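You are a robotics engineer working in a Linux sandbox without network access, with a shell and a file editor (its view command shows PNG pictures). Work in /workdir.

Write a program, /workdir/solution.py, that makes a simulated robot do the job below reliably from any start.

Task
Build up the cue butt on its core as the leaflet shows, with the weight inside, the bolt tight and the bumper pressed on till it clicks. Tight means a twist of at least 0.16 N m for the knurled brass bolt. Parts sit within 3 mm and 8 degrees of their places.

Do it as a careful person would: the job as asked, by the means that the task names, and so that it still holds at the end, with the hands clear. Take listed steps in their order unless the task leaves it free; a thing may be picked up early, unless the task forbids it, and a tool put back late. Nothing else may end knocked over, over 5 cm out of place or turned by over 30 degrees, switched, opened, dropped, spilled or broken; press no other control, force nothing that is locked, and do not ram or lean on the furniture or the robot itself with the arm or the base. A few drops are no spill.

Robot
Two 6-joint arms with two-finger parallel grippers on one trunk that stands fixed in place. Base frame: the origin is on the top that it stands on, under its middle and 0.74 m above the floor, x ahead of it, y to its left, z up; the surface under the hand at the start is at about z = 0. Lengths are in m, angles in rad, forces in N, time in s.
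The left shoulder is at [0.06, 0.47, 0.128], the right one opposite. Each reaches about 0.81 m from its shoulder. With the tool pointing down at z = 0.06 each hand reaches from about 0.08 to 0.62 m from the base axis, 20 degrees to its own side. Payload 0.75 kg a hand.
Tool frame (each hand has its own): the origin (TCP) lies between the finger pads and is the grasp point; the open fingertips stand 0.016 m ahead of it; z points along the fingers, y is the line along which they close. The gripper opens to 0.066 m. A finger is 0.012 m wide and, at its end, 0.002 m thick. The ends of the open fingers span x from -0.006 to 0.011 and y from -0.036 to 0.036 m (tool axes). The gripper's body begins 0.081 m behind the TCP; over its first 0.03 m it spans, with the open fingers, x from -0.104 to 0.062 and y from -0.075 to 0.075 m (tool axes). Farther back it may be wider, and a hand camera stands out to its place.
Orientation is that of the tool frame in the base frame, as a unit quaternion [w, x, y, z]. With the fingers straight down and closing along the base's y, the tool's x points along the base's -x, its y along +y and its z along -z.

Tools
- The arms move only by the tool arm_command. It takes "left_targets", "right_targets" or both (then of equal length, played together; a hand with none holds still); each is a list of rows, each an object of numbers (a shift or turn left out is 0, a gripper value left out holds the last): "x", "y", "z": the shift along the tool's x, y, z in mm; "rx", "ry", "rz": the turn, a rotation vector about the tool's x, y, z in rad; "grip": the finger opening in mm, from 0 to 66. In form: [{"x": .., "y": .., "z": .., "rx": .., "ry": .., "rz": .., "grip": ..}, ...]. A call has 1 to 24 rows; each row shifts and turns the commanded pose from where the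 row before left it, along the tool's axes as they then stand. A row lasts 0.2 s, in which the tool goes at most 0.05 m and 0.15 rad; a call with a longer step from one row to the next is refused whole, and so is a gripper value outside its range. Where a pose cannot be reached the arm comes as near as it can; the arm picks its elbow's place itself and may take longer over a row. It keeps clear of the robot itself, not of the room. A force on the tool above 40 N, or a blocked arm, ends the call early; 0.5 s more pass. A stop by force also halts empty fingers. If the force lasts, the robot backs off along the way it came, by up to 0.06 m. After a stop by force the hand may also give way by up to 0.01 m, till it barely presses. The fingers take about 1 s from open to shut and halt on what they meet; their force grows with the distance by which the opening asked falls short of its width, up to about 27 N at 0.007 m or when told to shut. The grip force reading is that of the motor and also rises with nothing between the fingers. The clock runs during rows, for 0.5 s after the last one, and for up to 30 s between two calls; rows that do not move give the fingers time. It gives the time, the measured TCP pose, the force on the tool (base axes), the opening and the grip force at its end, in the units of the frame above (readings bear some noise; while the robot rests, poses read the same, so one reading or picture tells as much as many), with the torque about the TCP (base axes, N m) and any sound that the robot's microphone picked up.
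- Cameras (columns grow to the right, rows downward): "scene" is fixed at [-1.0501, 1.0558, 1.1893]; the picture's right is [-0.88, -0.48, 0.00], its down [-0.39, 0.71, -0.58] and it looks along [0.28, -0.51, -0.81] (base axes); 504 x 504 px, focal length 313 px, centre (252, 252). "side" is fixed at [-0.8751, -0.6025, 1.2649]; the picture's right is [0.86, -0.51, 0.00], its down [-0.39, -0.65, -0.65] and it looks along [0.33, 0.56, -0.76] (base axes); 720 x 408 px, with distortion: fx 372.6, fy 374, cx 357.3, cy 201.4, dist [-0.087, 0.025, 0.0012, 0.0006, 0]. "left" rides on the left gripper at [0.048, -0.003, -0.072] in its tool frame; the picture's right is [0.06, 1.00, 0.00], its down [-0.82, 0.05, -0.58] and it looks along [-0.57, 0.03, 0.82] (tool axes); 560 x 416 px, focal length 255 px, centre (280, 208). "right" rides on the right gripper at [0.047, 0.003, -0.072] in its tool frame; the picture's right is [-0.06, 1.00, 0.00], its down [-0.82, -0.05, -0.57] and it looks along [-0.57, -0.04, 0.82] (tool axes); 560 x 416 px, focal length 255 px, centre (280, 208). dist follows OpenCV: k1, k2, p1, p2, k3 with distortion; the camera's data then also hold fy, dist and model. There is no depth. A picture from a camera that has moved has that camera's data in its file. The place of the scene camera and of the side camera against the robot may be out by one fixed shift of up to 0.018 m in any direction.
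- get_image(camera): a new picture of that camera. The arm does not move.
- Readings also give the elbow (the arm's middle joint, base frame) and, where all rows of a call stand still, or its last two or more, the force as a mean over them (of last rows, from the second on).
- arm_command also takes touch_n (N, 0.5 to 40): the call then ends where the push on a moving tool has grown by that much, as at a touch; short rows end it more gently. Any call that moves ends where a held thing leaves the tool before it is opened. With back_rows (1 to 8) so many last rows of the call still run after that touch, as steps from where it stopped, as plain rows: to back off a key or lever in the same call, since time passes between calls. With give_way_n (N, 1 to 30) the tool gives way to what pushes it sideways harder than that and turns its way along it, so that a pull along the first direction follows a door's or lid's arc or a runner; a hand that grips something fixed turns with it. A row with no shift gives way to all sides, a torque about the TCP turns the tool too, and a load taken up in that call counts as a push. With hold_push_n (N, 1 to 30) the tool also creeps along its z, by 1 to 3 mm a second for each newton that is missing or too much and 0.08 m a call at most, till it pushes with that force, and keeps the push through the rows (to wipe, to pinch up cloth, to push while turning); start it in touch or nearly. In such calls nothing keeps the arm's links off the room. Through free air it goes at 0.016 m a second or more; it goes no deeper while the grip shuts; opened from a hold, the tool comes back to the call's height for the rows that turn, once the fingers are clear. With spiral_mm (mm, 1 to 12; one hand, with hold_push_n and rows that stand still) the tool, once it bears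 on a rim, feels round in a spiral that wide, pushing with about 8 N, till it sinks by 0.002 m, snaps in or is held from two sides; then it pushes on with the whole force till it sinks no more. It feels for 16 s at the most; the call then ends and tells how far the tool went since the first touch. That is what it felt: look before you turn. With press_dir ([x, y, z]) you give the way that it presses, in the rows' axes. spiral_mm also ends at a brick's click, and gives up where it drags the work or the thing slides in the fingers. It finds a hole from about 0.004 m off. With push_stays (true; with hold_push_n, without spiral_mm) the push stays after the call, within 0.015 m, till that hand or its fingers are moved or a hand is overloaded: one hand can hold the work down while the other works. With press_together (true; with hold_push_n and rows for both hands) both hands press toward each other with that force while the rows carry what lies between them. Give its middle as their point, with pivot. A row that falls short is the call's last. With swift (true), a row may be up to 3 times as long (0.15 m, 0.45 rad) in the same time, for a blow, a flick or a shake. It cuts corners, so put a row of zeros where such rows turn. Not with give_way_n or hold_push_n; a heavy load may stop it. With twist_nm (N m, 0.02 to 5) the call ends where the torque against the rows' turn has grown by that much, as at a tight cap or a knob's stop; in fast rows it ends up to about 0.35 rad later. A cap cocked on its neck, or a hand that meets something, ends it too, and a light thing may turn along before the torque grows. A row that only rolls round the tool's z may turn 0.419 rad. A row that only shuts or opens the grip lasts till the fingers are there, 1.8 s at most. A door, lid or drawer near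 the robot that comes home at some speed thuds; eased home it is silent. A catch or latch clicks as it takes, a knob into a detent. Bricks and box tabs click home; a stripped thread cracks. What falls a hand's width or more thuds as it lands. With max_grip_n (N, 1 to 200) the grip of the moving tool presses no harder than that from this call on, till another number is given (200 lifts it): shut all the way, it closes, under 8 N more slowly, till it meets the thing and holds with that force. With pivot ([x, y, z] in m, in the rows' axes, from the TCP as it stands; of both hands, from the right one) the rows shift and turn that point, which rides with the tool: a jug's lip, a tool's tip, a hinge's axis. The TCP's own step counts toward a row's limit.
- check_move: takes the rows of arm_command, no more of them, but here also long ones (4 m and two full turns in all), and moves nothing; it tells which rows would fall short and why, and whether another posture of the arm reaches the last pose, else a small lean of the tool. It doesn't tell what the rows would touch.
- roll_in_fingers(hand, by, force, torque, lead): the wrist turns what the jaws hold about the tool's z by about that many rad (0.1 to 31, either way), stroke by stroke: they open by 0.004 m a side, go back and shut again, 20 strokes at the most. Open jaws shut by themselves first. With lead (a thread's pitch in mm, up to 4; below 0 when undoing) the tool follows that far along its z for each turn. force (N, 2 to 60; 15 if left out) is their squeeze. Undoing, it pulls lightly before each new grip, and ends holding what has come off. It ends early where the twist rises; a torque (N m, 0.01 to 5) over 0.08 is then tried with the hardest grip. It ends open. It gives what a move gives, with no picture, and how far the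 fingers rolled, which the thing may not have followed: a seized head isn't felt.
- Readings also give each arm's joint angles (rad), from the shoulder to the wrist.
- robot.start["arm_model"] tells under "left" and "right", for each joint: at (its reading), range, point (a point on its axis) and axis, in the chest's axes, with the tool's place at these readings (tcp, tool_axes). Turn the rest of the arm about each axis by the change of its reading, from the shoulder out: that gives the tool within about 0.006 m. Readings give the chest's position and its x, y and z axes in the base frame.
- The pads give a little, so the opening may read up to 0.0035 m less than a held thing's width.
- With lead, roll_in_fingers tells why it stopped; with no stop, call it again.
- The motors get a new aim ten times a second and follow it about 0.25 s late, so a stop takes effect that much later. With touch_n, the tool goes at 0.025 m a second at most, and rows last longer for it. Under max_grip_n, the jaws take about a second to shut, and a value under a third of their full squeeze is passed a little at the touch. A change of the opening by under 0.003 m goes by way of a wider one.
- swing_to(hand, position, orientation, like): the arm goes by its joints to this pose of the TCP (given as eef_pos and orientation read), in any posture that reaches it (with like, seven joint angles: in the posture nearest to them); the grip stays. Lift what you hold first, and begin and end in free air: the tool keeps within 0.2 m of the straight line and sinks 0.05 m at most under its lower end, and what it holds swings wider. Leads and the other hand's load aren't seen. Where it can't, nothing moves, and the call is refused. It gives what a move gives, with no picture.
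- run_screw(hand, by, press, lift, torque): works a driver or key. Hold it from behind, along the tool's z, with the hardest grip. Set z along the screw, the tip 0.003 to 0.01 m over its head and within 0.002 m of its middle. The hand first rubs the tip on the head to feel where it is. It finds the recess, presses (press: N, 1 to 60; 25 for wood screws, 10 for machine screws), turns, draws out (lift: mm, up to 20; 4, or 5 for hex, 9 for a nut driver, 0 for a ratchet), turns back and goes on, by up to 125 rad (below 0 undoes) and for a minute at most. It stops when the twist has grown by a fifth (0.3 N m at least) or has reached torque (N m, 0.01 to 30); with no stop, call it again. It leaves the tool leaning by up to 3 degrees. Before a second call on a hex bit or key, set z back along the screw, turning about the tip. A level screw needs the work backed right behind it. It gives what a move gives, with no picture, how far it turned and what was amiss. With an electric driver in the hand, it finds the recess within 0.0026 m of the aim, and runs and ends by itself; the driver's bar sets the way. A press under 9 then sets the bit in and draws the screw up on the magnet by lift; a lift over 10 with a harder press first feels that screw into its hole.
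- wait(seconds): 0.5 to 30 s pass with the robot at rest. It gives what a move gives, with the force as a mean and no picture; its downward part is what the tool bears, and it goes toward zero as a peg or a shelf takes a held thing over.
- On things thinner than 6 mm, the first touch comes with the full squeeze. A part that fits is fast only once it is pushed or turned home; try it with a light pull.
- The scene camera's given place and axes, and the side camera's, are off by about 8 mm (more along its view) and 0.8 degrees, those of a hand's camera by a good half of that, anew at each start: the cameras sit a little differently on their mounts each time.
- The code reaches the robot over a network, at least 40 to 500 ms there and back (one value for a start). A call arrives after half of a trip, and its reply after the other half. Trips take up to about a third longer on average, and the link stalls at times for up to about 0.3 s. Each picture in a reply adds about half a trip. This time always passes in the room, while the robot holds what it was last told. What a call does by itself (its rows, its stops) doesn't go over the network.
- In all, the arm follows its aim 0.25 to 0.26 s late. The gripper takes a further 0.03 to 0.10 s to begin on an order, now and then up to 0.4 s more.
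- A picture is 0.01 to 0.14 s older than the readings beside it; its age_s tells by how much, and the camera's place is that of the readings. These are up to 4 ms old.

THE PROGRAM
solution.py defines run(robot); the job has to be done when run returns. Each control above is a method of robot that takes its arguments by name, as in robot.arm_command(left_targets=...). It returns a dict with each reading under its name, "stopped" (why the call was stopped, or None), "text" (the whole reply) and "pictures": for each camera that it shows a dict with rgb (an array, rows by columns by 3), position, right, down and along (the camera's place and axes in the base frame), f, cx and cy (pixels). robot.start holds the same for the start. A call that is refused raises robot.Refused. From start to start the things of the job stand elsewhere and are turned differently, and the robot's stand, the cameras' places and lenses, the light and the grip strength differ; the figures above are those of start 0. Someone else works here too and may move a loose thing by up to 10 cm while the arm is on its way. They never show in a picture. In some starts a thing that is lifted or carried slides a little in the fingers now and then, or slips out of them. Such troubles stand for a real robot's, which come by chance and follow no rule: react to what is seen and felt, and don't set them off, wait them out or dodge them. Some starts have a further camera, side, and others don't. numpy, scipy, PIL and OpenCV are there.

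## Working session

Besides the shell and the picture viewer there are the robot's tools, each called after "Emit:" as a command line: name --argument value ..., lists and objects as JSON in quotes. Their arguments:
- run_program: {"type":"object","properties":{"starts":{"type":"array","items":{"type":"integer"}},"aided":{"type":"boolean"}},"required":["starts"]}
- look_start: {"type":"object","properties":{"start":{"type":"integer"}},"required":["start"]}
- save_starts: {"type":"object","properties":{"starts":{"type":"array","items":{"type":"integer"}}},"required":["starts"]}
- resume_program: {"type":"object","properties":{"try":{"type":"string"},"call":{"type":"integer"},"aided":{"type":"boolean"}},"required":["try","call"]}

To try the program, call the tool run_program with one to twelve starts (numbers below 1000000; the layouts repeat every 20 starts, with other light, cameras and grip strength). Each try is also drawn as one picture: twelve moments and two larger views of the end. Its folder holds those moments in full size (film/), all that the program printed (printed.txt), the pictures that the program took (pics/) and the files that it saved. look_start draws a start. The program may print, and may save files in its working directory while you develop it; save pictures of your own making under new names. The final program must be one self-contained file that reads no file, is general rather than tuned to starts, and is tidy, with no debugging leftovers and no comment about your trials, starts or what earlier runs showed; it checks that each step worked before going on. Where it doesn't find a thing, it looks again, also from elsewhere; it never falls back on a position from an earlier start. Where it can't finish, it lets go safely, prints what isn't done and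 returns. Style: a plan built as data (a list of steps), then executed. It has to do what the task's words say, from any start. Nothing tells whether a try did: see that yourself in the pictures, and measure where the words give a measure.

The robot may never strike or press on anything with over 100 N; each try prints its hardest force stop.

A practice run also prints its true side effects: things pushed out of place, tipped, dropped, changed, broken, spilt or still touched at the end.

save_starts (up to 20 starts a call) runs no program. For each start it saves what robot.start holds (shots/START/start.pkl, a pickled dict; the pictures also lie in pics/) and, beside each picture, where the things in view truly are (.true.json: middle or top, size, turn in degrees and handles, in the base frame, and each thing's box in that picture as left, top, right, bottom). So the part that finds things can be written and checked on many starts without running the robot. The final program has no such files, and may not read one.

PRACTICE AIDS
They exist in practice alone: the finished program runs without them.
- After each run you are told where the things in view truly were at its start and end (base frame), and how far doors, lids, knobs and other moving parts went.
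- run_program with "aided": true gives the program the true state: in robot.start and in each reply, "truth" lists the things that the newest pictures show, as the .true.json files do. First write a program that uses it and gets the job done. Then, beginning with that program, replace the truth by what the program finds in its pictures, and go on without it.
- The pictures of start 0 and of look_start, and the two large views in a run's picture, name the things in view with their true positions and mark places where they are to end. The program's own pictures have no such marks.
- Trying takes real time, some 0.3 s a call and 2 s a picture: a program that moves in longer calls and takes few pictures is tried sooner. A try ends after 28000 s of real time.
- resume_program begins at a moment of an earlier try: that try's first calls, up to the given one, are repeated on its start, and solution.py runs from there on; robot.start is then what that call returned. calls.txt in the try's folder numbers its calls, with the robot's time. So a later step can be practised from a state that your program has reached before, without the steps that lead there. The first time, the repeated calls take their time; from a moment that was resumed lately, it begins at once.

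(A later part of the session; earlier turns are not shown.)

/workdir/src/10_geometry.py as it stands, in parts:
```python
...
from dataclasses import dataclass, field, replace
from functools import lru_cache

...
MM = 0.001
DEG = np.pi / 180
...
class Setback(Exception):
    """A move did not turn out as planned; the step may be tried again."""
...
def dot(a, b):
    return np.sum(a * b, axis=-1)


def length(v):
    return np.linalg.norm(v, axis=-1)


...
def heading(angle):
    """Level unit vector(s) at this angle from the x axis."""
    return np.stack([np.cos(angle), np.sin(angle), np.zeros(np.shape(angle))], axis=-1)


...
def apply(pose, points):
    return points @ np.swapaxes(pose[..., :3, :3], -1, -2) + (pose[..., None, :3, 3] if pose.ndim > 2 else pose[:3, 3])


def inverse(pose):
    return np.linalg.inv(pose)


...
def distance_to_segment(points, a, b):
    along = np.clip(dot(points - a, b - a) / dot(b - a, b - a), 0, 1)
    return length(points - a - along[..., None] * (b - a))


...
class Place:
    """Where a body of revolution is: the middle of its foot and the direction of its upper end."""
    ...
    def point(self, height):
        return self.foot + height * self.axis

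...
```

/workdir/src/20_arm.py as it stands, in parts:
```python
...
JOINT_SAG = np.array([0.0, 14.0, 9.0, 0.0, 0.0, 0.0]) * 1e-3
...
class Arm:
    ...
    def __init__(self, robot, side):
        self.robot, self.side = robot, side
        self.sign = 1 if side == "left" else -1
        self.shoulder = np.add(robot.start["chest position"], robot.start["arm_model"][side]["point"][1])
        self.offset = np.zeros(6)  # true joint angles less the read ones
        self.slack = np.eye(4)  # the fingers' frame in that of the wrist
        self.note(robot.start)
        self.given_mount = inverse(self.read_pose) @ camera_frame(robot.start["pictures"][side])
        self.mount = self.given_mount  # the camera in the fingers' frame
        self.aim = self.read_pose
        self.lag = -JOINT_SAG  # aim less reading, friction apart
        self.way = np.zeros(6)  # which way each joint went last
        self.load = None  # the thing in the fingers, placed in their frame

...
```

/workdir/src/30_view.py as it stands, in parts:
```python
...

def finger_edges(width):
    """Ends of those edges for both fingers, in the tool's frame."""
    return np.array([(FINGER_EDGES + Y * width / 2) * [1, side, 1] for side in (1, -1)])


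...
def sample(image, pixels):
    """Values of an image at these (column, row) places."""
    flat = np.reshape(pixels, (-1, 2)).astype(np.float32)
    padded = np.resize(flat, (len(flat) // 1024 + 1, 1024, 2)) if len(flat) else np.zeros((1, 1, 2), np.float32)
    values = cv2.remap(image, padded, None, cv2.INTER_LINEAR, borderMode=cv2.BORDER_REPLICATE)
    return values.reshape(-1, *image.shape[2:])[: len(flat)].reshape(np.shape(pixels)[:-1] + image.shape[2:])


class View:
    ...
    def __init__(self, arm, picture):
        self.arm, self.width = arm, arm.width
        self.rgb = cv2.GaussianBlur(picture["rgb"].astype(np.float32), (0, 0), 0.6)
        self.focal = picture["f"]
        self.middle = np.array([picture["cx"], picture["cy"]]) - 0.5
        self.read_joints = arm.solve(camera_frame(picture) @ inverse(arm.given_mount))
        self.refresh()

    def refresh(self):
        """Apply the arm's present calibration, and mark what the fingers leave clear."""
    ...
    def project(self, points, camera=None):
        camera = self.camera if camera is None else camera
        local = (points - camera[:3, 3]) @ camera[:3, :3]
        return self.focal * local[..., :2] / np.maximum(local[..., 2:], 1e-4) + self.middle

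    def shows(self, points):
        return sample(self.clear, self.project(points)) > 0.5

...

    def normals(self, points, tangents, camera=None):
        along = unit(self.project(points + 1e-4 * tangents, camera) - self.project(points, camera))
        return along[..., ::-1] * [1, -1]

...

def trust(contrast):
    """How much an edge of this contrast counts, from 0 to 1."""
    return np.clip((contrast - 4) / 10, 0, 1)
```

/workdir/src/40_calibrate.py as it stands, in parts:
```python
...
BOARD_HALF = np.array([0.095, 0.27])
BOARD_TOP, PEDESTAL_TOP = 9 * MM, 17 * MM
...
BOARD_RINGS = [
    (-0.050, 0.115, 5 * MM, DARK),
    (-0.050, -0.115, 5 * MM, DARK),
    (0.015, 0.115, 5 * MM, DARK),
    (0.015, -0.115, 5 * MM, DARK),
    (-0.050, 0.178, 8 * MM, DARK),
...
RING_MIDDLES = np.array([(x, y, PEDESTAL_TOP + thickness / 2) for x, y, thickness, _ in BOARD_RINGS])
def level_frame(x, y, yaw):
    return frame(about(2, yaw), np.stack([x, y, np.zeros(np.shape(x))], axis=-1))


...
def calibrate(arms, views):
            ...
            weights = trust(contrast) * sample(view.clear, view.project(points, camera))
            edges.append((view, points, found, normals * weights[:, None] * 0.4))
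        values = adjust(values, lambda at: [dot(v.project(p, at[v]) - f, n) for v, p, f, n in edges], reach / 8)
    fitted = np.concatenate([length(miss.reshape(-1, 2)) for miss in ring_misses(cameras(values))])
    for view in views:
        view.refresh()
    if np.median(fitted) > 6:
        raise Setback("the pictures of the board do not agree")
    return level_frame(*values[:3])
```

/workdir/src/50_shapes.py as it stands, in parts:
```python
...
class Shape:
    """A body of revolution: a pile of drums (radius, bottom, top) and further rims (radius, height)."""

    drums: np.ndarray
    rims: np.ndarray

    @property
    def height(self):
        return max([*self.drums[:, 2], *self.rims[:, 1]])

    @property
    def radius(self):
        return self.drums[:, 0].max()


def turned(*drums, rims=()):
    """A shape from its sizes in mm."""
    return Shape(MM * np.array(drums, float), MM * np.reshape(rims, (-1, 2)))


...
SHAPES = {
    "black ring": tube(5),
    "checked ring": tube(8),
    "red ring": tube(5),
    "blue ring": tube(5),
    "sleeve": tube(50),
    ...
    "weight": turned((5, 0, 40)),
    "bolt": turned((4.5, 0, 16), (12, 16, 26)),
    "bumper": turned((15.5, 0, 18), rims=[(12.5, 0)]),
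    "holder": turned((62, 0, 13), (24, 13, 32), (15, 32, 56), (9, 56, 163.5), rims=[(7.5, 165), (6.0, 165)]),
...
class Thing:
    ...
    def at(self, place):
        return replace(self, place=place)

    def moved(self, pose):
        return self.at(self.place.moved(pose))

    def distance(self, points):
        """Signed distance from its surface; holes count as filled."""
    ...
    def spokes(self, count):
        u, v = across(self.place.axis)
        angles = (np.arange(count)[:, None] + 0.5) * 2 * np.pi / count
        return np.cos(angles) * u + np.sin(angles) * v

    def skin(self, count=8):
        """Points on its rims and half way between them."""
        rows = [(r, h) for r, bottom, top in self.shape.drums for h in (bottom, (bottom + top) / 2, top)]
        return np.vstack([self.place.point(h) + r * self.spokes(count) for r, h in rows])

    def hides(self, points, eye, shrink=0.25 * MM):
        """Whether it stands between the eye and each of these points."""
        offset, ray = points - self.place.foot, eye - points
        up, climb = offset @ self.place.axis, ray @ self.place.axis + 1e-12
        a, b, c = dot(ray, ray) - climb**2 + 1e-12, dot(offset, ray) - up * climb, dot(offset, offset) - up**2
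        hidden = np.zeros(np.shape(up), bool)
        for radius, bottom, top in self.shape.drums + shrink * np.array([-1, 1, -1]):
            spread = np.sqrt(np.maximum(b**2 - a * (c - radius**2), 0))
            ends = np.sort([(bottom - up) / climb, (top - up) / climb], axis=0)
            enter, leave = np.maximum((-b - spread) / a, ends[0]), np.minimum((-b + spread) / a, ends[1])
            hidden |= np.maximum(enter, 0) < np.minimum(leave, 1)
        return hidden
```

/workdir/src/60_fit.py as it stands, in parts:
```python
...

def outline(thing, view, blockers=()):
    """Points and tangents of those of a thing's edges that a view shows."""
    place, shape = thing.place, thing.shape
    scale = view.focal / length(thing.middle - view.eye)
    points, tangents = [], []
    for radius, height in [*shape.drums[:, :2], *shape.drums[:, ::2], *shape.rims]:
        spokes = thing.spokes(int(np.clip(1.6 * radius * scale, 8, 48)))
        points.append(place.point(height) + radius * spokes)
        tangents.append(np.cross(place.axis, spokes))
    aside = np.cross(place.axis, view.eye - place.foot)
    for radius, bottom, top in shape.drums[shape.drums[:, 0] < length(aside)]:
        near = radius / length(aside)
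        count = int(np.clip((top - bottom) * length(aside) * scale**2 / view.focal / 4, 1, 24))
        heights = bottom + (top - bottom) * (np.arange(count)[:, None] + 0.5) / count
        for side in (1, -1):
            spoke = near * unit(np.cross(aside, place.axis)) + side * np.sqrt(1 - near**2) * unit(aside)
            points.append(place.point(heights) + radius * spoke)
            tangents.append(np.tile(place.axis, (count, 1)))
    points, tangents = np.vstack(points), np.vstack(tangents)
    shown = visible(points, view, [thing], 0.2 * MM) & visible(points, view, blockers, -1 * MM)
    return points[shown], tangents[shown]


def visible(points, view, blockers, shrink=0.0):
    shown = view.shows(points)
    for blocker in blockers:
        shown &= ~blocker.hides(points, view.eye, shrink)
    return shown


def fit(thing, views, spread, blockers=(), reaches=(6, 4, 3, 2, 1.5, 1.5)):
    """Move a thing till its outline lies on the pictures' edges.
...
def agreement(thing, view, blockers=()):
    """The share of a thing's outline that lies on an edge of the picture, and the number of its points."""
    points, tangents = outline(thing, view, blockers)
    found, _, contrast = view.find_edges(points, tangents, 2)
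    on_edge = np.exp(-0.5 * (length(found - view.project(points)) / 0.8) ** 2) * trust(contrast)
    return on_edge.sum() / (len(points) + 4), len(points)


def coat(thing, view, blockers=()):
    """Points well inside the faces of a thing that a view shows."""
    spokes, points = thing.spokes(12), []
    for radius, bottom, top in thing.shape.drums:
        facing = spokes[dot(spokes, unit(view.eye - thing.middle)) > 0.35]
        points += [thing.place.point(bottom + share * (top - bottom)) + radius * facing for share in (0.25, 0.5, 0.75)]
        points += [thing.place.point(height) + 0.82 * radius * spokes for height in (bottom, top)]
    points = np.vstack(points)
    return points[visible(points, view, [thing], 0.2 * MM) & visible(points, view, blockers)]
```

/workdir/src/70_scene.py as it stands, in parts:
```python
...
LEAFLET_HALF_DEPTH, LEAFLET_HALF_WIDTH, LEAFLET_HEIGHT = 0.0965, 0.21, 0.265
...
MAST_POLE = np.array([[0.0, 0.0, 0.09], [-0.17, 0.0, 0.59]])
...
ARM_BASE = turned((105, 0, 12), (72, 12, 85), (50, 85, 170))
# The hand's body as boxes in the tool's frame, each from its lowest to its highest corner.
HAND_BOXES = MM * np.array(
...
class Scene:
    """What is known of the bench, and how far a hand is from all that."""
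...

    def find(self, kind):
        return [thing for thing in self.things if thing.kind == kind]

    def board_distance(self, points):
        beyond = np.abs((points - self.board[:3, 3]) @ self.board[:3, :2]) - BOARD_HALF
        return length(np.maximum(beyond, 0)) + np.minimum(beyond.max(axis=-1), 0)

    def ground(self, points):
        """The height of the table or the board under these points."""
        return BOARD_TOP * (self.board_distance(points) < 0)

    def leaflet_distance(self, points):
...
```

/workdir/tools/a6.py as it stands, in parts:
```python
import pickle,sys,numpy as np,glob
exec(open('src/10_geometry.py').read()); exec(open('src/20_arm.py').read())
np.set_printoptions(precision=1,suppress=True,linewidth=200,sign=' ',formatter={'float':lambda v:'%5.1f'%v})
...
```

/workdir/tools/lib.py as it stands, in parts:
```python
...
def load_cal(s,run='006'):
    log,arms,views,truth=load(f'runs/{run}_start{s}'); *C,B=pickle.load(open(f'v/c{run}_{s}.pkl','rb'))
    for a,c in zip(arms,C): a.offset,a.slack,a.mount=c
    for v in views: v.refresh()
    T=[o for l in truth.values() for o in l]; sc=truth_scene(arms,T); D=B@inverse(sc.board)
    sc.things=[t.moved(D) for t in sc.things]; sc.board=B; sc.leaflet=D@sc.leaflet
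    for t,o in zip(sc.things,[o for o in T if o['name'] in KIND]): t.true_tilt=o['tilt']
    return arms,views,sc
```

View /workdir/v/a.png

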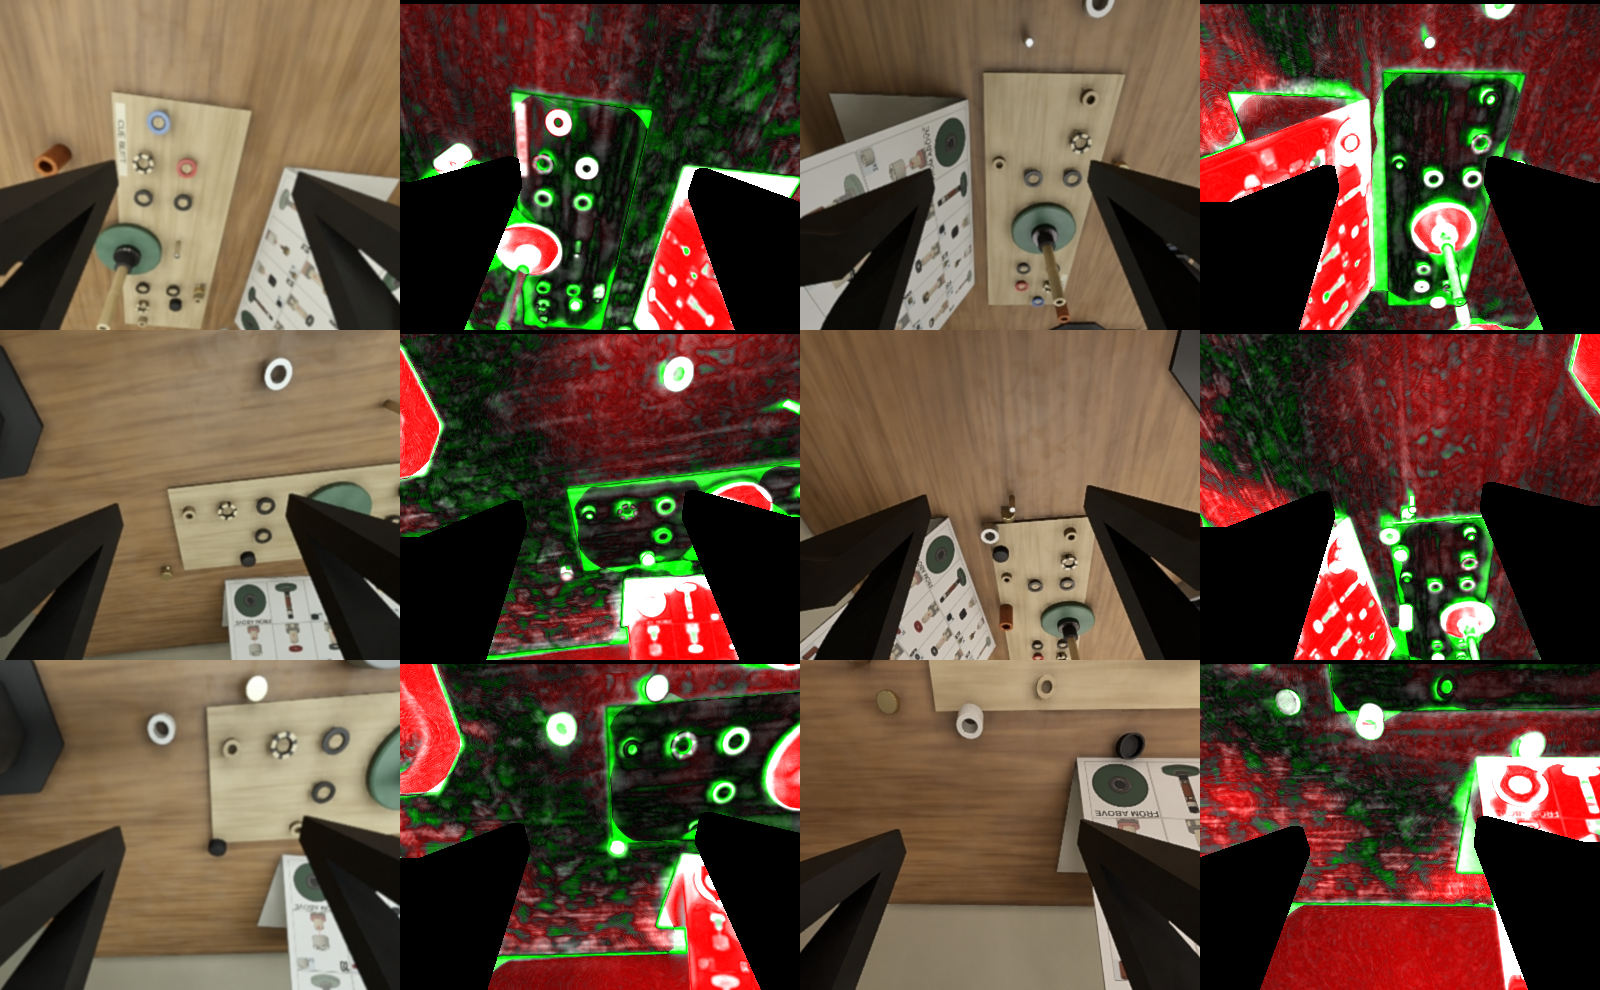

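```bash
cd /workdir; python - <<'E'
s=open('src/30_view.py').read()
s=s.replace('''    def normals(self''','''    def tones(self, rgb):
        """Brightness, redness and yellowness of colours, against those of the board's wood."""
        return (np.log(rgb + 5) - self.arm.wood) @ TONES

    def normals(self''')
s=s.replace('''

def finger_edges(width):''','''TONES = np.array([[1 / 3, 1 / 3, 1 / 3], [1, -1, 0], [0, 1, -1]], np.float32).T


def finger_edges(width):''',1)
open('src/30_view.py','w').write(s)
s=open('src/20_arm.py').read()
s=s.replace('''        self.aim = self.read_pose
        self.lag = -JOINT_SAG''','''        self.wood = None  # the board's log colour, as this camera shows it
        self.aim = self.read_pose
        self.lag = -JOINT_SAG''')
open('src/20_arm.py','w').write(s)
s=open('src/40_calibrate.py').read()
s=s.replace('''    return level_frame(*values[:3])
''','''    board = level_frame(*values[:3])
    calibrate_colours(arms, views, board)
    return board


def calibrate_colours(arms, views, board):
    wood = apply(board, np.c_[np.mgrid[-8:9, -26:27].reshape(2, -1).T / 100, np.full(17 * 53, BOARD_TOP)])
    for arm in arms:
        colours = [sample(view.rgb, view.project(wood[view.shows(wood)])) for view in views if view.arm is arm]
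        arm.wood = np.log(np.median(np.vstack(colours), axis=0) + 5)
''')
open('src/40_calibrate.py','w').write(s)
s=open('src/60_fit.py').read()
s=s.replace("spokes, points = thing.spokes(12), []","spokes, points = thing.spokes(20), []")
open('src/60_fit.py','w').write(s)
s=open('src/50_shapes.py').read()
s=s.replace('"bumper": turned((15.5, 0, 18), rims=[(12.5, 0)])','"bumper": turned((15.5, 0, 16), rims=[(13.8, 18), (13, 0)])').replace('turned((4.5, 0, 16), (12, 16, 26))','turned((4.5, 0, 16), (11.7, 16, 25.6))')
open('src/50_shapes.py','w').write(s)
s=open('src/70_scene.py').read()
s=s.replace('''        """The height of the table or the board under these points."""
        return BOARD_TOP * (self.board_distance(points) < 0)
''','''        """The height of the table, the board or a ring's pedestal under these points."""
        on_pedestal = length((points[..., None, :] - apply(self.board, RING_MIDDLES))[..., :2]).min(axis=-1) < 13 * MM
        return np.where(on_pedestal, PEDESTAL_TOP, BOARD_TOP * (self.board_distance(points) < 0))
''')
s=s.replace('''    def find(self, kind):''','''    def set_board(self, board):
        self.board = board
        self.fixtures += [Thing("stand", Place(apply(board, np.array([x, y, BOARD_TOP]))), s) for x, y, s in BOARD_STANDS]

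    def find(self, kind):''')
s=s.replace('''# The hand's body''','''PEDESTAL = turned((12.5, 0, 8), (7.5, 8, 11))
# What stands fast on the board: the rings' pedestals and two sockets.
BOARD_STANDS = [(x, y, PEDESTAL) for x, y, *_ in BOARD_RINGS]
BOARD_STANDS += [(-0.05, -0.24, turned((10, 0, 12), rims=[(6, 12)])), (0.07, -0.13, turned((10, 0, 12), rims=[(5, 12)]))]
# The hand's body''')
open('src/70_scene.py','w').write(s)
s=open('tools/lib.py').read()
s=s.replace("sc.things=[t.moved(D) for t in sc.things]; sc.board=B;","calibrate_colours(arms,views,B); sc.things=[t.moved(D) for t in sc.things]; sc.set_board(B);")
open('tools/lib.py','w').write(s)
E
cat > src/80_search.py <<'E'


# ------------------------------------------------------------------------------- finding things

CELL = 3 * MM
BENCH = np.stack(np.mgrid[-0.15:0.66:CELL, -0.51:0.51:CELL, 0:1], axis=-1)[:, :, 0]  # the table, as a grid
PAPER, GREEN = np.array([-0.08, -0.18]), np.array([-0.33, -0.03])  # redness and yellowness
# Brightness, redness, yellowness and mottling of each kind of thing, and how widely they vary.
LOOKS = {
    "black ring": ((-0.8, -0.05, -0.13, 0.05), (0.35, 0.05, 0.08, 0.08)),
    "checked ring": ((-0.35, -0.02, -0.04, 0.5), (0.3, 0.05, 0.09, 0.25)),
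    "red ring": ((-0.35, 0.6, -0.12, 0.03), (0.3, 0.22, 0.08, 0.08)),
    "blue ring": ((-0.2, -0.38, -0.53, 0.03), (0.25, 0.12, 0.1, 0.08)),
    "sleeve": ((-0.42, 0.33, 0.25, 0.03), (0.33, 0.1, 0.15, 0.08)),
    "cap": ((0.2, -0.07, -0.17, 0.02), (0.22, 0.03, 0.04, 0.08)),
    "weight": ((-0.25, 0.02, -0.04, 0.06), (0.3, 0.06, 0.08, 0.1)),
    "bolt": ((-0.25, 0.03, 0.16, 0.05), (0.35, 0.06, 0.13, 0.1)),
    "bumper": ((-1.2, -0.02, -0.1, 0.03), (0.3, 0.06, 0.08, 0.08)),
}


def attitudes():
    """Directions that a loose thing's axis may have, upright first."""
    axes = []
    for tilt in np.linspace(0, np.pi, 9):
        count = max(1, round(24 * np.sin(tilt)))
        axes += list(np.cos(tilt) * Z + np.sin(tilt) * heading(2 * np.pi * np.arange(count) / count))
    return axes


def likeness(view, chroma, tolerance):
    return np.exp(-0.5 * (length(view.tones(view.rgb)[..., 1:] - chroma) / tolerance) ** 2).astype(np.float32)


def find_leaflet(views):
    """The leaflet's frame: the one that has paper just inside its front face and none just outside."""
    papers = [cv2.GaussianBlur((2 * likeness(view, PAPER, 0.06) - 1) * view.clear, (0, 0), 2) for view in views]
    best, span = np.array([0.52, 0.0, 0.0]), np.array([0.2, 0.3, 0.5])
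    for band in (0.03, 0.012, 0.005):
        rises, sides = np.linspace(0.1, 0.9, 6), np.linspace(-0.19, 0.19, 12)
        inside = [(band / 0.28, y) for y in sides] + [(k, s * (LEAFLET_HALF_WIDTH - band)) for k in rises for s in (1, -1)]
        outside = [(k, s * (LEAFLET_HALF_WIDTH + band)) for k in rises for s in (1, -1)]
        points = [(LEAFLET_HALF_DEPTH * (k - 1), y, LEAFLET_HEIGHT * k) for k, y in inside + outside]
        points += [(-LEAFLET_HALF_DEPTH - band, y, 0) for y in sides]
        tried = best + span * np.mgrid[-1:1:17j, -1:1:17j, -1:1:13j].reshape(3, -1).T
        points = apply(level_frame(*tried.T), np.array(points))
        paper = sum(sample(paper, view.project(points)) for paper, view in zip(papers, views))
        score = paper[:, : len(inside)].sum(axis=1) - paper[:, len(inside) :].sum(axis=1)
        best, span = tried[score.argmax()], span * 0.22
    if np.maximum(paper[score.argmax(), : len(inside)], 0).sum() < 8:
        raise Setback("the leaflet was not seen")
    return level_frame(*best)


def fill(mask, view, points, value, margin=0):
    """Paint the convex outline of these points, as the view shows it, into a mask."""
    depth = (points - view.eye) @ view.camera[:3, 2]
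    near, far = points[depth <= 0.02], points[depth > 0.02]
    share = (0.021 - depth[depth <= 0.02, None]) / (depth[depth > 0.02] - depth[depth <= 0.02, None])
    points = np.vstack([far, (near[:, None] + share[..., None] * (far - near[:, None])).reshape(-1, 3)])
    if len(far):
        hull = cv2.convexHull(np.round(view.project(points)).astype(np.int32))
        cv2.fillConvexPoly(mask, hull, value)
        if margin:
            cv2.polylines(mask, [hull], True, value, 2 * margin + 1)


def bare_ground(scene, view, things):
    """For each pixel: 1 if it should show the table, 2 the board, 0 something else that is known."""
    ground = np.ones(view.clear.shape, np.uint8)
    corners = np.array([[-1, -1, 0], [1, -1, 0], [1, 1, 0], [-1, 1, 0]])
    bottom = corners * [*BOARD_HALF, 0]
    fill(ground, view, apply(scene.board, np.vstack([bottom, bottom + BOARD_TOP * Z])), 0, 2)
    fill(ground, view, apply(scene.board, corners * [*(BOARD_HALF - 3 * MM), 0] + BOARD_TOP * Z), 2)
    ridge = np.array([[0, s * LEAFLET_HALF_WIDTH, LEAFLET_HEIGHT] for s in (1, -1)])
    fill(ground, view, apply(scene.leaflet, np.vstack([corners * [LEAFLET_HALF_DEPTH, LEAFLET_HALF_WIDTH, 0], ridge])), 0, 3)
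    fill(ground, view, np.vstack([end + 0.027 * corners for end in MAST_POLE]), 0)
    for thing in [*things, *scene.fixtures]:
        for radius, *heights in thing.shape.drums:
            fill(ground, view, np.vstack([thing.place.point(h) + radius * thing.spokes(16) for h in heights]), 0, 2)
    return ground * (view.clear > 0)


def oddness(view, ground):
    """How unlike the wood round it each pixel of the ground is, and whether there is such wood."""
    tones = view.tones(cv2.GaussianBlur(view.rgb, (0, 0), 0.7)).astype(np.float32) * np.float32([0.25, 1, 1])
    odd, wooden = np.zeros(ground.shape, np.float32), np.zeros(ground.shape, np.float32)
    for label, chroma in ((1, [0.13, 0.09]), (2, [0, 0])):
        region = np.float32(ground == label)
        weights = region * (length(tones[..., 1:] - chroma) < 0.13)
        for _ in range(2):
            total = cv2.blur(weights, (45, 45))
            unlike = length(tones - cv2.blur(tones * weights[..., None], (45, 45)) / (total[..., None] + 1e-6))
            weights = np.float32(region * (unlike < 0.07))
        odd += region * np.minimum(unlike, 0.25)
        wooden += region * (total > 0.3 * cv2.blur(region, (45, 45)))
    return odd, wooden


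def from_above(views, maps, weights, height):
    """A weighted mean, over the views, of maps of their pixels, on the bench's grid at some height."""
    total = count = 0
    for view, values, weight in zip(views, maps, weights):
        pixels = view.project(BENCH + height * Z)
        weight = sample(weight, pixels) * np.minimum(0.3 / length(BENCH - view.eye), 1.3) ** 4
        total, count = total + weight * sample(values, pixels), count + weight
    return np.float32(total / (count + 0.1)), count


def find_holder(scene, views):
    """Find the holder by its green foot, then measure it."""
    usable = [np.float32(bare_ground(scene, view, []) > 0) for view in views]
    green, _ = from_above(views, [likeness(view, GREEN, 0.1) for view in views], usable, 0.02)
    green = cv2.GaussianBlur(green, (0, 0), 0.03 / CELL)
    if green.max() > 0.15:
        spot = BENCH[np.unravel_index(green.argmax(), green.shape)]
        views = best_views(views, spot, [], 5)
        _, holder = max(match(scene, Thing("holder", Place(spot)), [Z], views, []), key=lambda found: found[0])
        holder = fit(holder, views, (0.01, MM, 0.3 * DEG))
        if max(agreement(holder, view)[0] for view in views) > 0.4:
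            return holder
    raise Setback("the holder was not seen")


def odd_spots(scene, views):
    """Places where something unknown seems to be, plainest first, and how well each cell has been seen."""
    maps, usable = zip(*(oddness(view, bare_ground(scene, view, scene.things)) for view in views))
    maps = [np.log(cv2.GaussianBlur(odd, (0, 0), 1) / 0.05 + 0.3) for odd in maps]
    heights = np.array([7, 18, 29, 40]) * MM
    layers, seen = zip(*(from_above(views, maps, usable, height) for height in heights))
    layers = np.array([cv2.GaussianBlur(layer, (0, 0), 0.8) for layer in layers])
    strength, spots = layers.max(axis=0), []
    while strength.max() > 0.25 and len(spots) < 30:
        cell = np.unravel_index(strength.argmax(), strength.shape)
        spot = BENCH[cell] + Z * heights[layers[:, cell[0], cell[1]].argmax()]
        if scene.distance(spot[None], ground=False)[0] > 3 * MM:
            spots.append(spot)
        strength[length(BENCH - BENCH[cell]) < 0.024] = 0
    return spots, seen[1]


def best_views(views, point, blockers, count=3):
    """The nearest few views that show a point and what is close about it."""
    about_it = point + 0.014 * np.array([X, -X, Y, -Y, Z, 0 * Z])
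    shown = [(visible(about_it, view, blockers).mean(), view) for view in views]
    shown.sort(key=lambda entry: length(point - entry[1].eye) / (entry[0] + 0.01) ** 2)
    return [view for share, view in shown[:count] if share > 0.45]


def edge_maps(view, blur):
    """For each of eight directions, how plain an edge that faces it is near each pixel."""
    soft = cv2.GaussianBlur(view.rgb, (0, 0), 0.4 * blur)
    gx, gy = (cv2.Sobel(soft, cv2.CV_32F, k, 1 - k, scale=0.125 * max(1, 0.6 * blur)) for k in (1, 0))
    xx, xy, yy = dot(gx, gx), dot(gx, gy), dot(gy, gy)
    maps = []
    for c, s, _ in heading(np.arange(8) * np.pi / 8):
        facing = np.maximum(c * c * xx + 2 * c * s * xy + s * s * yy, 0)
        plain = np.float32(np.tanh(np.maximum(np.sqrt(facing) - 2.5, 0) / 8) * (facing / (xx + yy + 1e-6)) ** 2)
        plain = cv2.GaussianBlur(cv2.dilate(plain, np.ones((3, 3)), iterations=round(0.6 * blur)), (0, 0), 0.6 * blur)
        maps.append(plain * view.clear + 0.3 * (1 - view.clear))
    return np.array(maps)


def match(scene, thing, axes, views, blockers, within=0.024):
    """For each direction of its axis: the best place for a thing near where it is, and a rough score."""
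    steps = np.arange(-within, within + 1e-6, 2.4 * MM)
    middles = thing.middle * [1, 1, 0] + np.array([(x, y, 0) for x in steps for y in steps])
    maps = [view.edges(max(1, round(1.5 * MM * view.focal / length(thing.middle - view.eye)))) for view in views]
    levels, at_edge = scene.ground(middles), np.abs(scene.board_distance(middles)) < 0.02
    for axis in axes:
        model = thing.at(Place(-axis * thing.shape.height / 2, axis))
        propped = at_edge & (0.1 < abs(axis[2]) < 0.99)
        tried = middles + Z * (levels * ~propped - model.skin(16)[:, 2].min())[:, None]
        model, score = model.at(Place(model.place.foot + tried[len(tried) // 2], axis)), 0
        for view, edges in zip(views, maps):
            points, tangents = outline(model, view, blockers, framed=False)
            normals = view.normals(points, tangents)
            facing = np.round(np.arctan2(normals[:, 1], normals[:, 0]) * 8 / np.pi).astype(int) % 8
            pixels = np.round(view.project(points + (tried - model.middle)[:, None])).astype(int)
            values = edges[facing, np.clip(pixels[..., 1], 0, edges.shape[1] - 1), np.clip(pixels[..., 0], 0, edges.shape[2] - 1)]
            score = score + (values - 0.3).sum(axis=1) / np.sqrt(len(points) + 1)
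        yield np.max(score), model.at(Place(tried[np.argmax(score)] - axis * thing.shape.height / 2, axis))


def colour_misfit(thing, view, blockers=()):
    """How many times its usual spread a thing's colour is off, in this view."""
    tones = view.tones(sample(view.rgb, view.project(coat(thing, view, blockers))))
    if len(tones) < 6:
        return 1.5
    usual, spread = LOOKS[thing.kind]
    return length((np.r_[np.median(tones, axis=0), np.median(np.abs(np.diff(tones[:, 0])))] - usual) / spread)


def merit(thing, views, blockers=()):
    """How sure it is that the thing is there: from 0.25 up it is likely, 0.6 is as good as it gets."""
    shares, counts = np.array([agreement(thing, view, blockers) for view in views]).T
    misfits = np.array([colour_misfit(thing, view, blockers) for view in views])
    return np.average(shares - 0.1 * np.clip(misfits - 1.5, 0, 6), weights=counts + 1e-6)


def identify(scene, spot, kinds, views, blockers, within=0.024):
    """The thing of one of these kinds that best explains what the views show near a spot, and its merit."""
    best = (-np.inf, -np.inf, None)
    for kind in kinds:
        thing = Thing(kind, Place(spot - Z * SHAPES[kind].height / 2))
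        axes = [axis for axis in attitudes() if axis[2] > -0.01 or kind in ("bolt", "bumper")]
        upright, *others = match(scene, thing, axes, views, blockers, within)
        for _, guess in [upright, *sorted(others, key=lambda found: -found[0])[:5]]:
            level = abs(guess.place.axis[2]) > 0.99
            guess = fit(guess, views, (0.01, MM, 0.5 * DEG) if level else (0.01, 3 * MM, 0.2), blockers)
            worth = merit(guess, views, blockers)
            size = sum(agreement(guess, view, blockers)[1] for view in views)
            best = max(best, ((worth - 0.15 + 0.05 * level) * np.sqrt(size), worth, guess), key=lambda entry: entry[0])
    return best[2], best[1]
E
python - <<'E'
s=open('/workdir/src/60_fit.py').read()
s=s.replace('''def outline(thing, view, blockers=()):
    """Points and tangents of those of a thing's edges that a view shows."""''','''def outline(thing, view, blockers=(), framed=True):
    """Points and tangents of those of a thing's edges that a view shows, or would if it were not framed."""''')
s=s.replace('''    shown = visible(points, view, [thing], 0.2 * MM) & visible(points, view, blockers, -1 * MM)
''','''    shown = ~thing.hides(points, view.eye, 0.2 * MM)
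    if framed:
        shown &= visible(points, view, blockers, -1 * MM)
''')
s=s.replace('''    for blocker in blockers:
        shown &= ~blocker.hides(points, view.eye, shrink)
''','''    for blocker in blockers:
        if blocker.may_hide(points, view.eye):
            shown &= ~blocker.hides(points, view.eye, shrink)
''')
open('/workdir/src/60_fit.py','w').write(s)
s=open('/workdir/src/50_shapes.py').read()
s=s.replace('''    def hides(self''','''    def may_hide(self, points, eye):
        size = np.hypot(self.shape.radius, self.shape.height / 2) + 2 * MM
        return np.any(distance_to_segment(self.middle, points, eye) < size)

    def hides(self''')
s=s.replace('''    @property
    def height(self):''','''    @cached_property
    def height(self):''').replace('''    @property
    def radius(self):''','''    @cached_property
    def radius(self):''')
open('/workdir/src/50_shapes.py','w').write(s)
s=open('/workdir/src/10_geometry.py').read()
s=s.replace("from functools import lru_cache","from functools import cached_property")
open('/workdir/src/10_geometry.py','w').write(s)
s=open('/workdir/src/80_search.py').read()
a=s.index('def edge_maps'); b=s.index('def match(')
m=s[a:b]; s=s[:a]+s[b:]
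s=s.replace("outline(model, view, blockers, framed=False)","outline(model, view, framed=False)").replace("def match(scene, thing, axes, views, blockers, within","def match(scene, thing, axes, views, within").replace("[Z], views, []), key","[Z], views), key").replace("match(scene, thing, axes, views, blockers, within)","match(scene, thing, axes, views, within)")
open('/workdir/src/80_search.py','w').write(s)
s=open('/workdir/src/30_view.py').read()
s=s.replace('''

def trust(''','''
    def edges(self, blur):
        """For each of eight directions, how plain an edge that faces it is near each pixel."""
        if self.edge_maps[0] != blur:
            soft = cv2.GaussianBlur(self.rgb, (0, 0), 0.4 * blur)
            gx, gy = (cv2.Sobel(soft, cv2.CV_32F, k, 1 - k, scale=max(1, 0.6 * blur) / 8) for k in (1, 0))
            xx, xy, yy = dot(gx, gx), dot(gx, gy), dot(gy, gy)
            maps = []
            for c, s, _ in np.float32(heading(np.arange(8) * np.pi / 8)):
                facing = np.maximum(c * c * xx + 2 * c * s * xy + s * s * yy, 0)
                plain = np.tanh(np.maximum(np.sqrt(facing) - 2.5, 0) / 8) * (facing / (xx + yy + 1e-6)) ** 2
                plain = cv2.dilate(plain, np.ones((3, 3)), iterations=round(0.6 * blur))
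                maps.append(np.where(self.clear, cv2.GaussianBlur(plain, (0, 0), 0.6 * blur), 0.3))
            self.edge_maps = blur, np.float16(maps)
        return self.edge_maps[1]


def trust(''')
s=s.replace("        self.refresh()\n","        self.edge_maps = None, None\n        self.refresh()\n",1)
open('/workdir/src/30_view.py','w').write(s)
E
cat > tools/t10.py <<'E'
from lib import *
for s in sys.argv[1:]:
    arms,views,ts=load_cal(s); t=time.time(); sc=Scene(arms); sc.set_board(ts.board)
    sc.leaflet=find_leaflet(views); D=inverse(ts.leaflet)@sc.leaflet; h=find_holder(sc,views); sc.things=[h]
    print(s,'leaf',D[:2,3]/MM,round(np.arctan2(D[1,0],D[0,0])/DEG,1),'holder',(h.middle-ts.find('holder')[0].middle)/MM,round(time.time()-t,1))
    sc.things+=[u for u in ts.things if 'ring' in u.kind]
    spots,seen=odd_spots(sc,views); o=[]
    for p in spots:
        u=min(ts.things,key=lambda u:length(u.middle-p)); d=length((u.middle-p)[:2]); o.append(f'{u.kind}{d/MM:.0f}' if d<.03 else '(%d,%d)'%tuple(p[:2]*100))
    print('  ',round(time.time()-t,1),*o)
E
python tools/t10.py 0 1 3 4 5 > v/o1 2>&1 & python tools/t10.py 6 7 8 9 10 > v/o2 2>&1; wait; cat v/o1 v/o2
```

```text
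0 leaf [4.77 1.22] 0.3 holder [-0.13  0.07  0.89] 2.1
   5.1 bumper1 cap7 sleeve6 cap17 (16,-42) (-11,10) (-11,8) (-10,16) (65,40) bolt9 (65,45) (65,42) (-10,13) (-10,5) (-10,-13) (-10,-10) (-10,-7) (-10,18) (-10,2) (-11,-5) (-10,-15) (65,27) (65,22) (65,30) (65,19) (65,37) (-10,-2) (65,24) (-10,-18) (-2,40)
1 leaf [ 2.36 -2.71] 0.4 holder [ 0.36 -0.08  1.29] 2.0
   4.9 cap9 sleeve5 bumper4 (60,33) (60,37) (60,39) (60,42) (60,-33) (60,44) (60,31) (60,47) (58,35) (59,50) (60,-31) (57,43) (57,47) (57,38) (60,-36) (57,41) (57,33) (60,-46) (57,-33) (60,-43) weight2 (60,-38) (58,-40) (57,-36) (57,-43) (57,30) (57,-45)
3 leaf [ 2.71 -5.15] 0.1 holder [0.01 0.59 1.72] 1.5
   3.7 bumper3 sleeve9 sleeve18 cap4 (60,-31) (60,43) (60,-34) (60,46) (60,-41) (60,-29) (16,42) (60,48) (60,-44) (60,-39) (58,41) (58,39) (58,45) (58,47) (57,-32) (58,36) (60,40) (58,-36) (60,38) (57,-41) (57,-39) (60,35) (59,-46) (57,-29) (58,34) (60,-27)
4 leaf [ 2.77 -2.26] 0.2 holder [-0.22 -0.3   0.72] 1.9
   4.2 bumper7 cap12 sleeve9 (64,-32) sleeve16 (65,-34) (64,-37) (65,-29) (64,-39) (65,-42) (64,-44) (65,-27) (63,-22) (62,-35) (62,-26) (64,-46) (61,-23) (65,43) (64,-24) (62,-30) (64,-49) (65,41) (62,-38) (63,-19) (62,-41) (65,46) (65,48) (61,-20) (63,36) (-15,-14)
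5 leaf [2.62 1.29] 0.6 holder [-0.03  0.65  1.51] 1.5
   3.7 sleeve5 bumper5 cap8 cap16 (63,41) (64,44) (65,46) (64,39) (65,36) (64,48) (63,-30) (63,-33) (64,50) (65,32) (65,-35) (63,46) (64,30) (63,36) (63,33) sleeve19 weight1 (64,-38) (63,-40) (62,49) (64,-42) (63,-28) (62,39) (63,27) (62,-35) (63,-45)
6 leaf [  2.15 -12.08] 0.6 holder [0.18 0.59 1.64] 1.8
   4.0 bumper4 sleeve8 (60,-32) (60,-30) cap5 (60,-35) (60,-17) (60,-27) (60,-41) (60,-39) (60,-13) (59,-21) (58,47) bolt12 (60,-44) (57,-16) (60,-46) (59,49) (57,-31) (58,-19) (58,-33) (38,38) (57,-28) (58,-42) (57,42) (56,44) (60,-25) (57,40) (57,-39) (58,-36)
7 leaf [ 3.09 -5.48] 0.7 holder [-0.05  0.35  1.82] 1.6
   4.2 bumper8 sleeve8 cap9 (59,-31) (59,-34) (59,-28) (59,-36) (59,-21) (59,-24) (58,-14) (59,-19) (58,-17) (59,-26) (59,-41) (58,-12) (59,-44) (57,-21) (58,44) (57,-30) (59,-46) (60,47) (60,49) (56,-14) (57,-33) (58,35) (59,-49) (57,-19) (57,-35) (58,-39) bolt7
8 leaf [ 3.56 -2.57] 0.5 holder [-0.4   0.32  0.71] 1.7
   3.8 sleeve21 bumper10 sleeve11 sleeve13 sleeve21 cap10 cap14 (-5,11) (-5,14) (-5,17) (-5,9) (-5,-9) (-5,20) weight1 (16,-42) (-5,-13) (-5,6) bolt8 (-5,23) (-5,-21) (-5,-15) (-5,-6) (-5,-18) (16,-51) (-5,-23) (16,42) (-3,5) (-2,-6) (-5,-4) (24,20)
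9 leaf [3.75 2.79] -0.1 holder [-0.42  0.47  1.03] 1.7
   4.5 cap10 (60,33) sleeve8 cap14 bumper9 (60,30) (59,35) (59,38) (58,32) (59,27) (59,21) (59,41) (59,24) (59,44) (59,46) sleeve16 (57,25) (57,29) (57,22) (60,49) (57,34) weight1 (59,-44) (58,-46) (59,-41) (36,-24) (58,-49) (57,20) (57,39) (39,-24)
10 leaf [2.65 1.21] -0.4 holder [0.95 0.07 0.87] 2.3
   5.5 sleeve2 bumper4 cap9 (16,-42) bolt12 (-5,12) (-5,14) (-5,9) (-5,17) (11,-36) (-5,7) cap15 (-5,19) (-5,24) weight4 (-5,-13) (-5,-20) (17,-44) (-5,-11) (-5,-17) (15,-40) (-5,5) sleeve23 (-5,-6) (-5,-22) (17,-47) (13,-38) (-5,-25) (39,-9) (-2,6)
```

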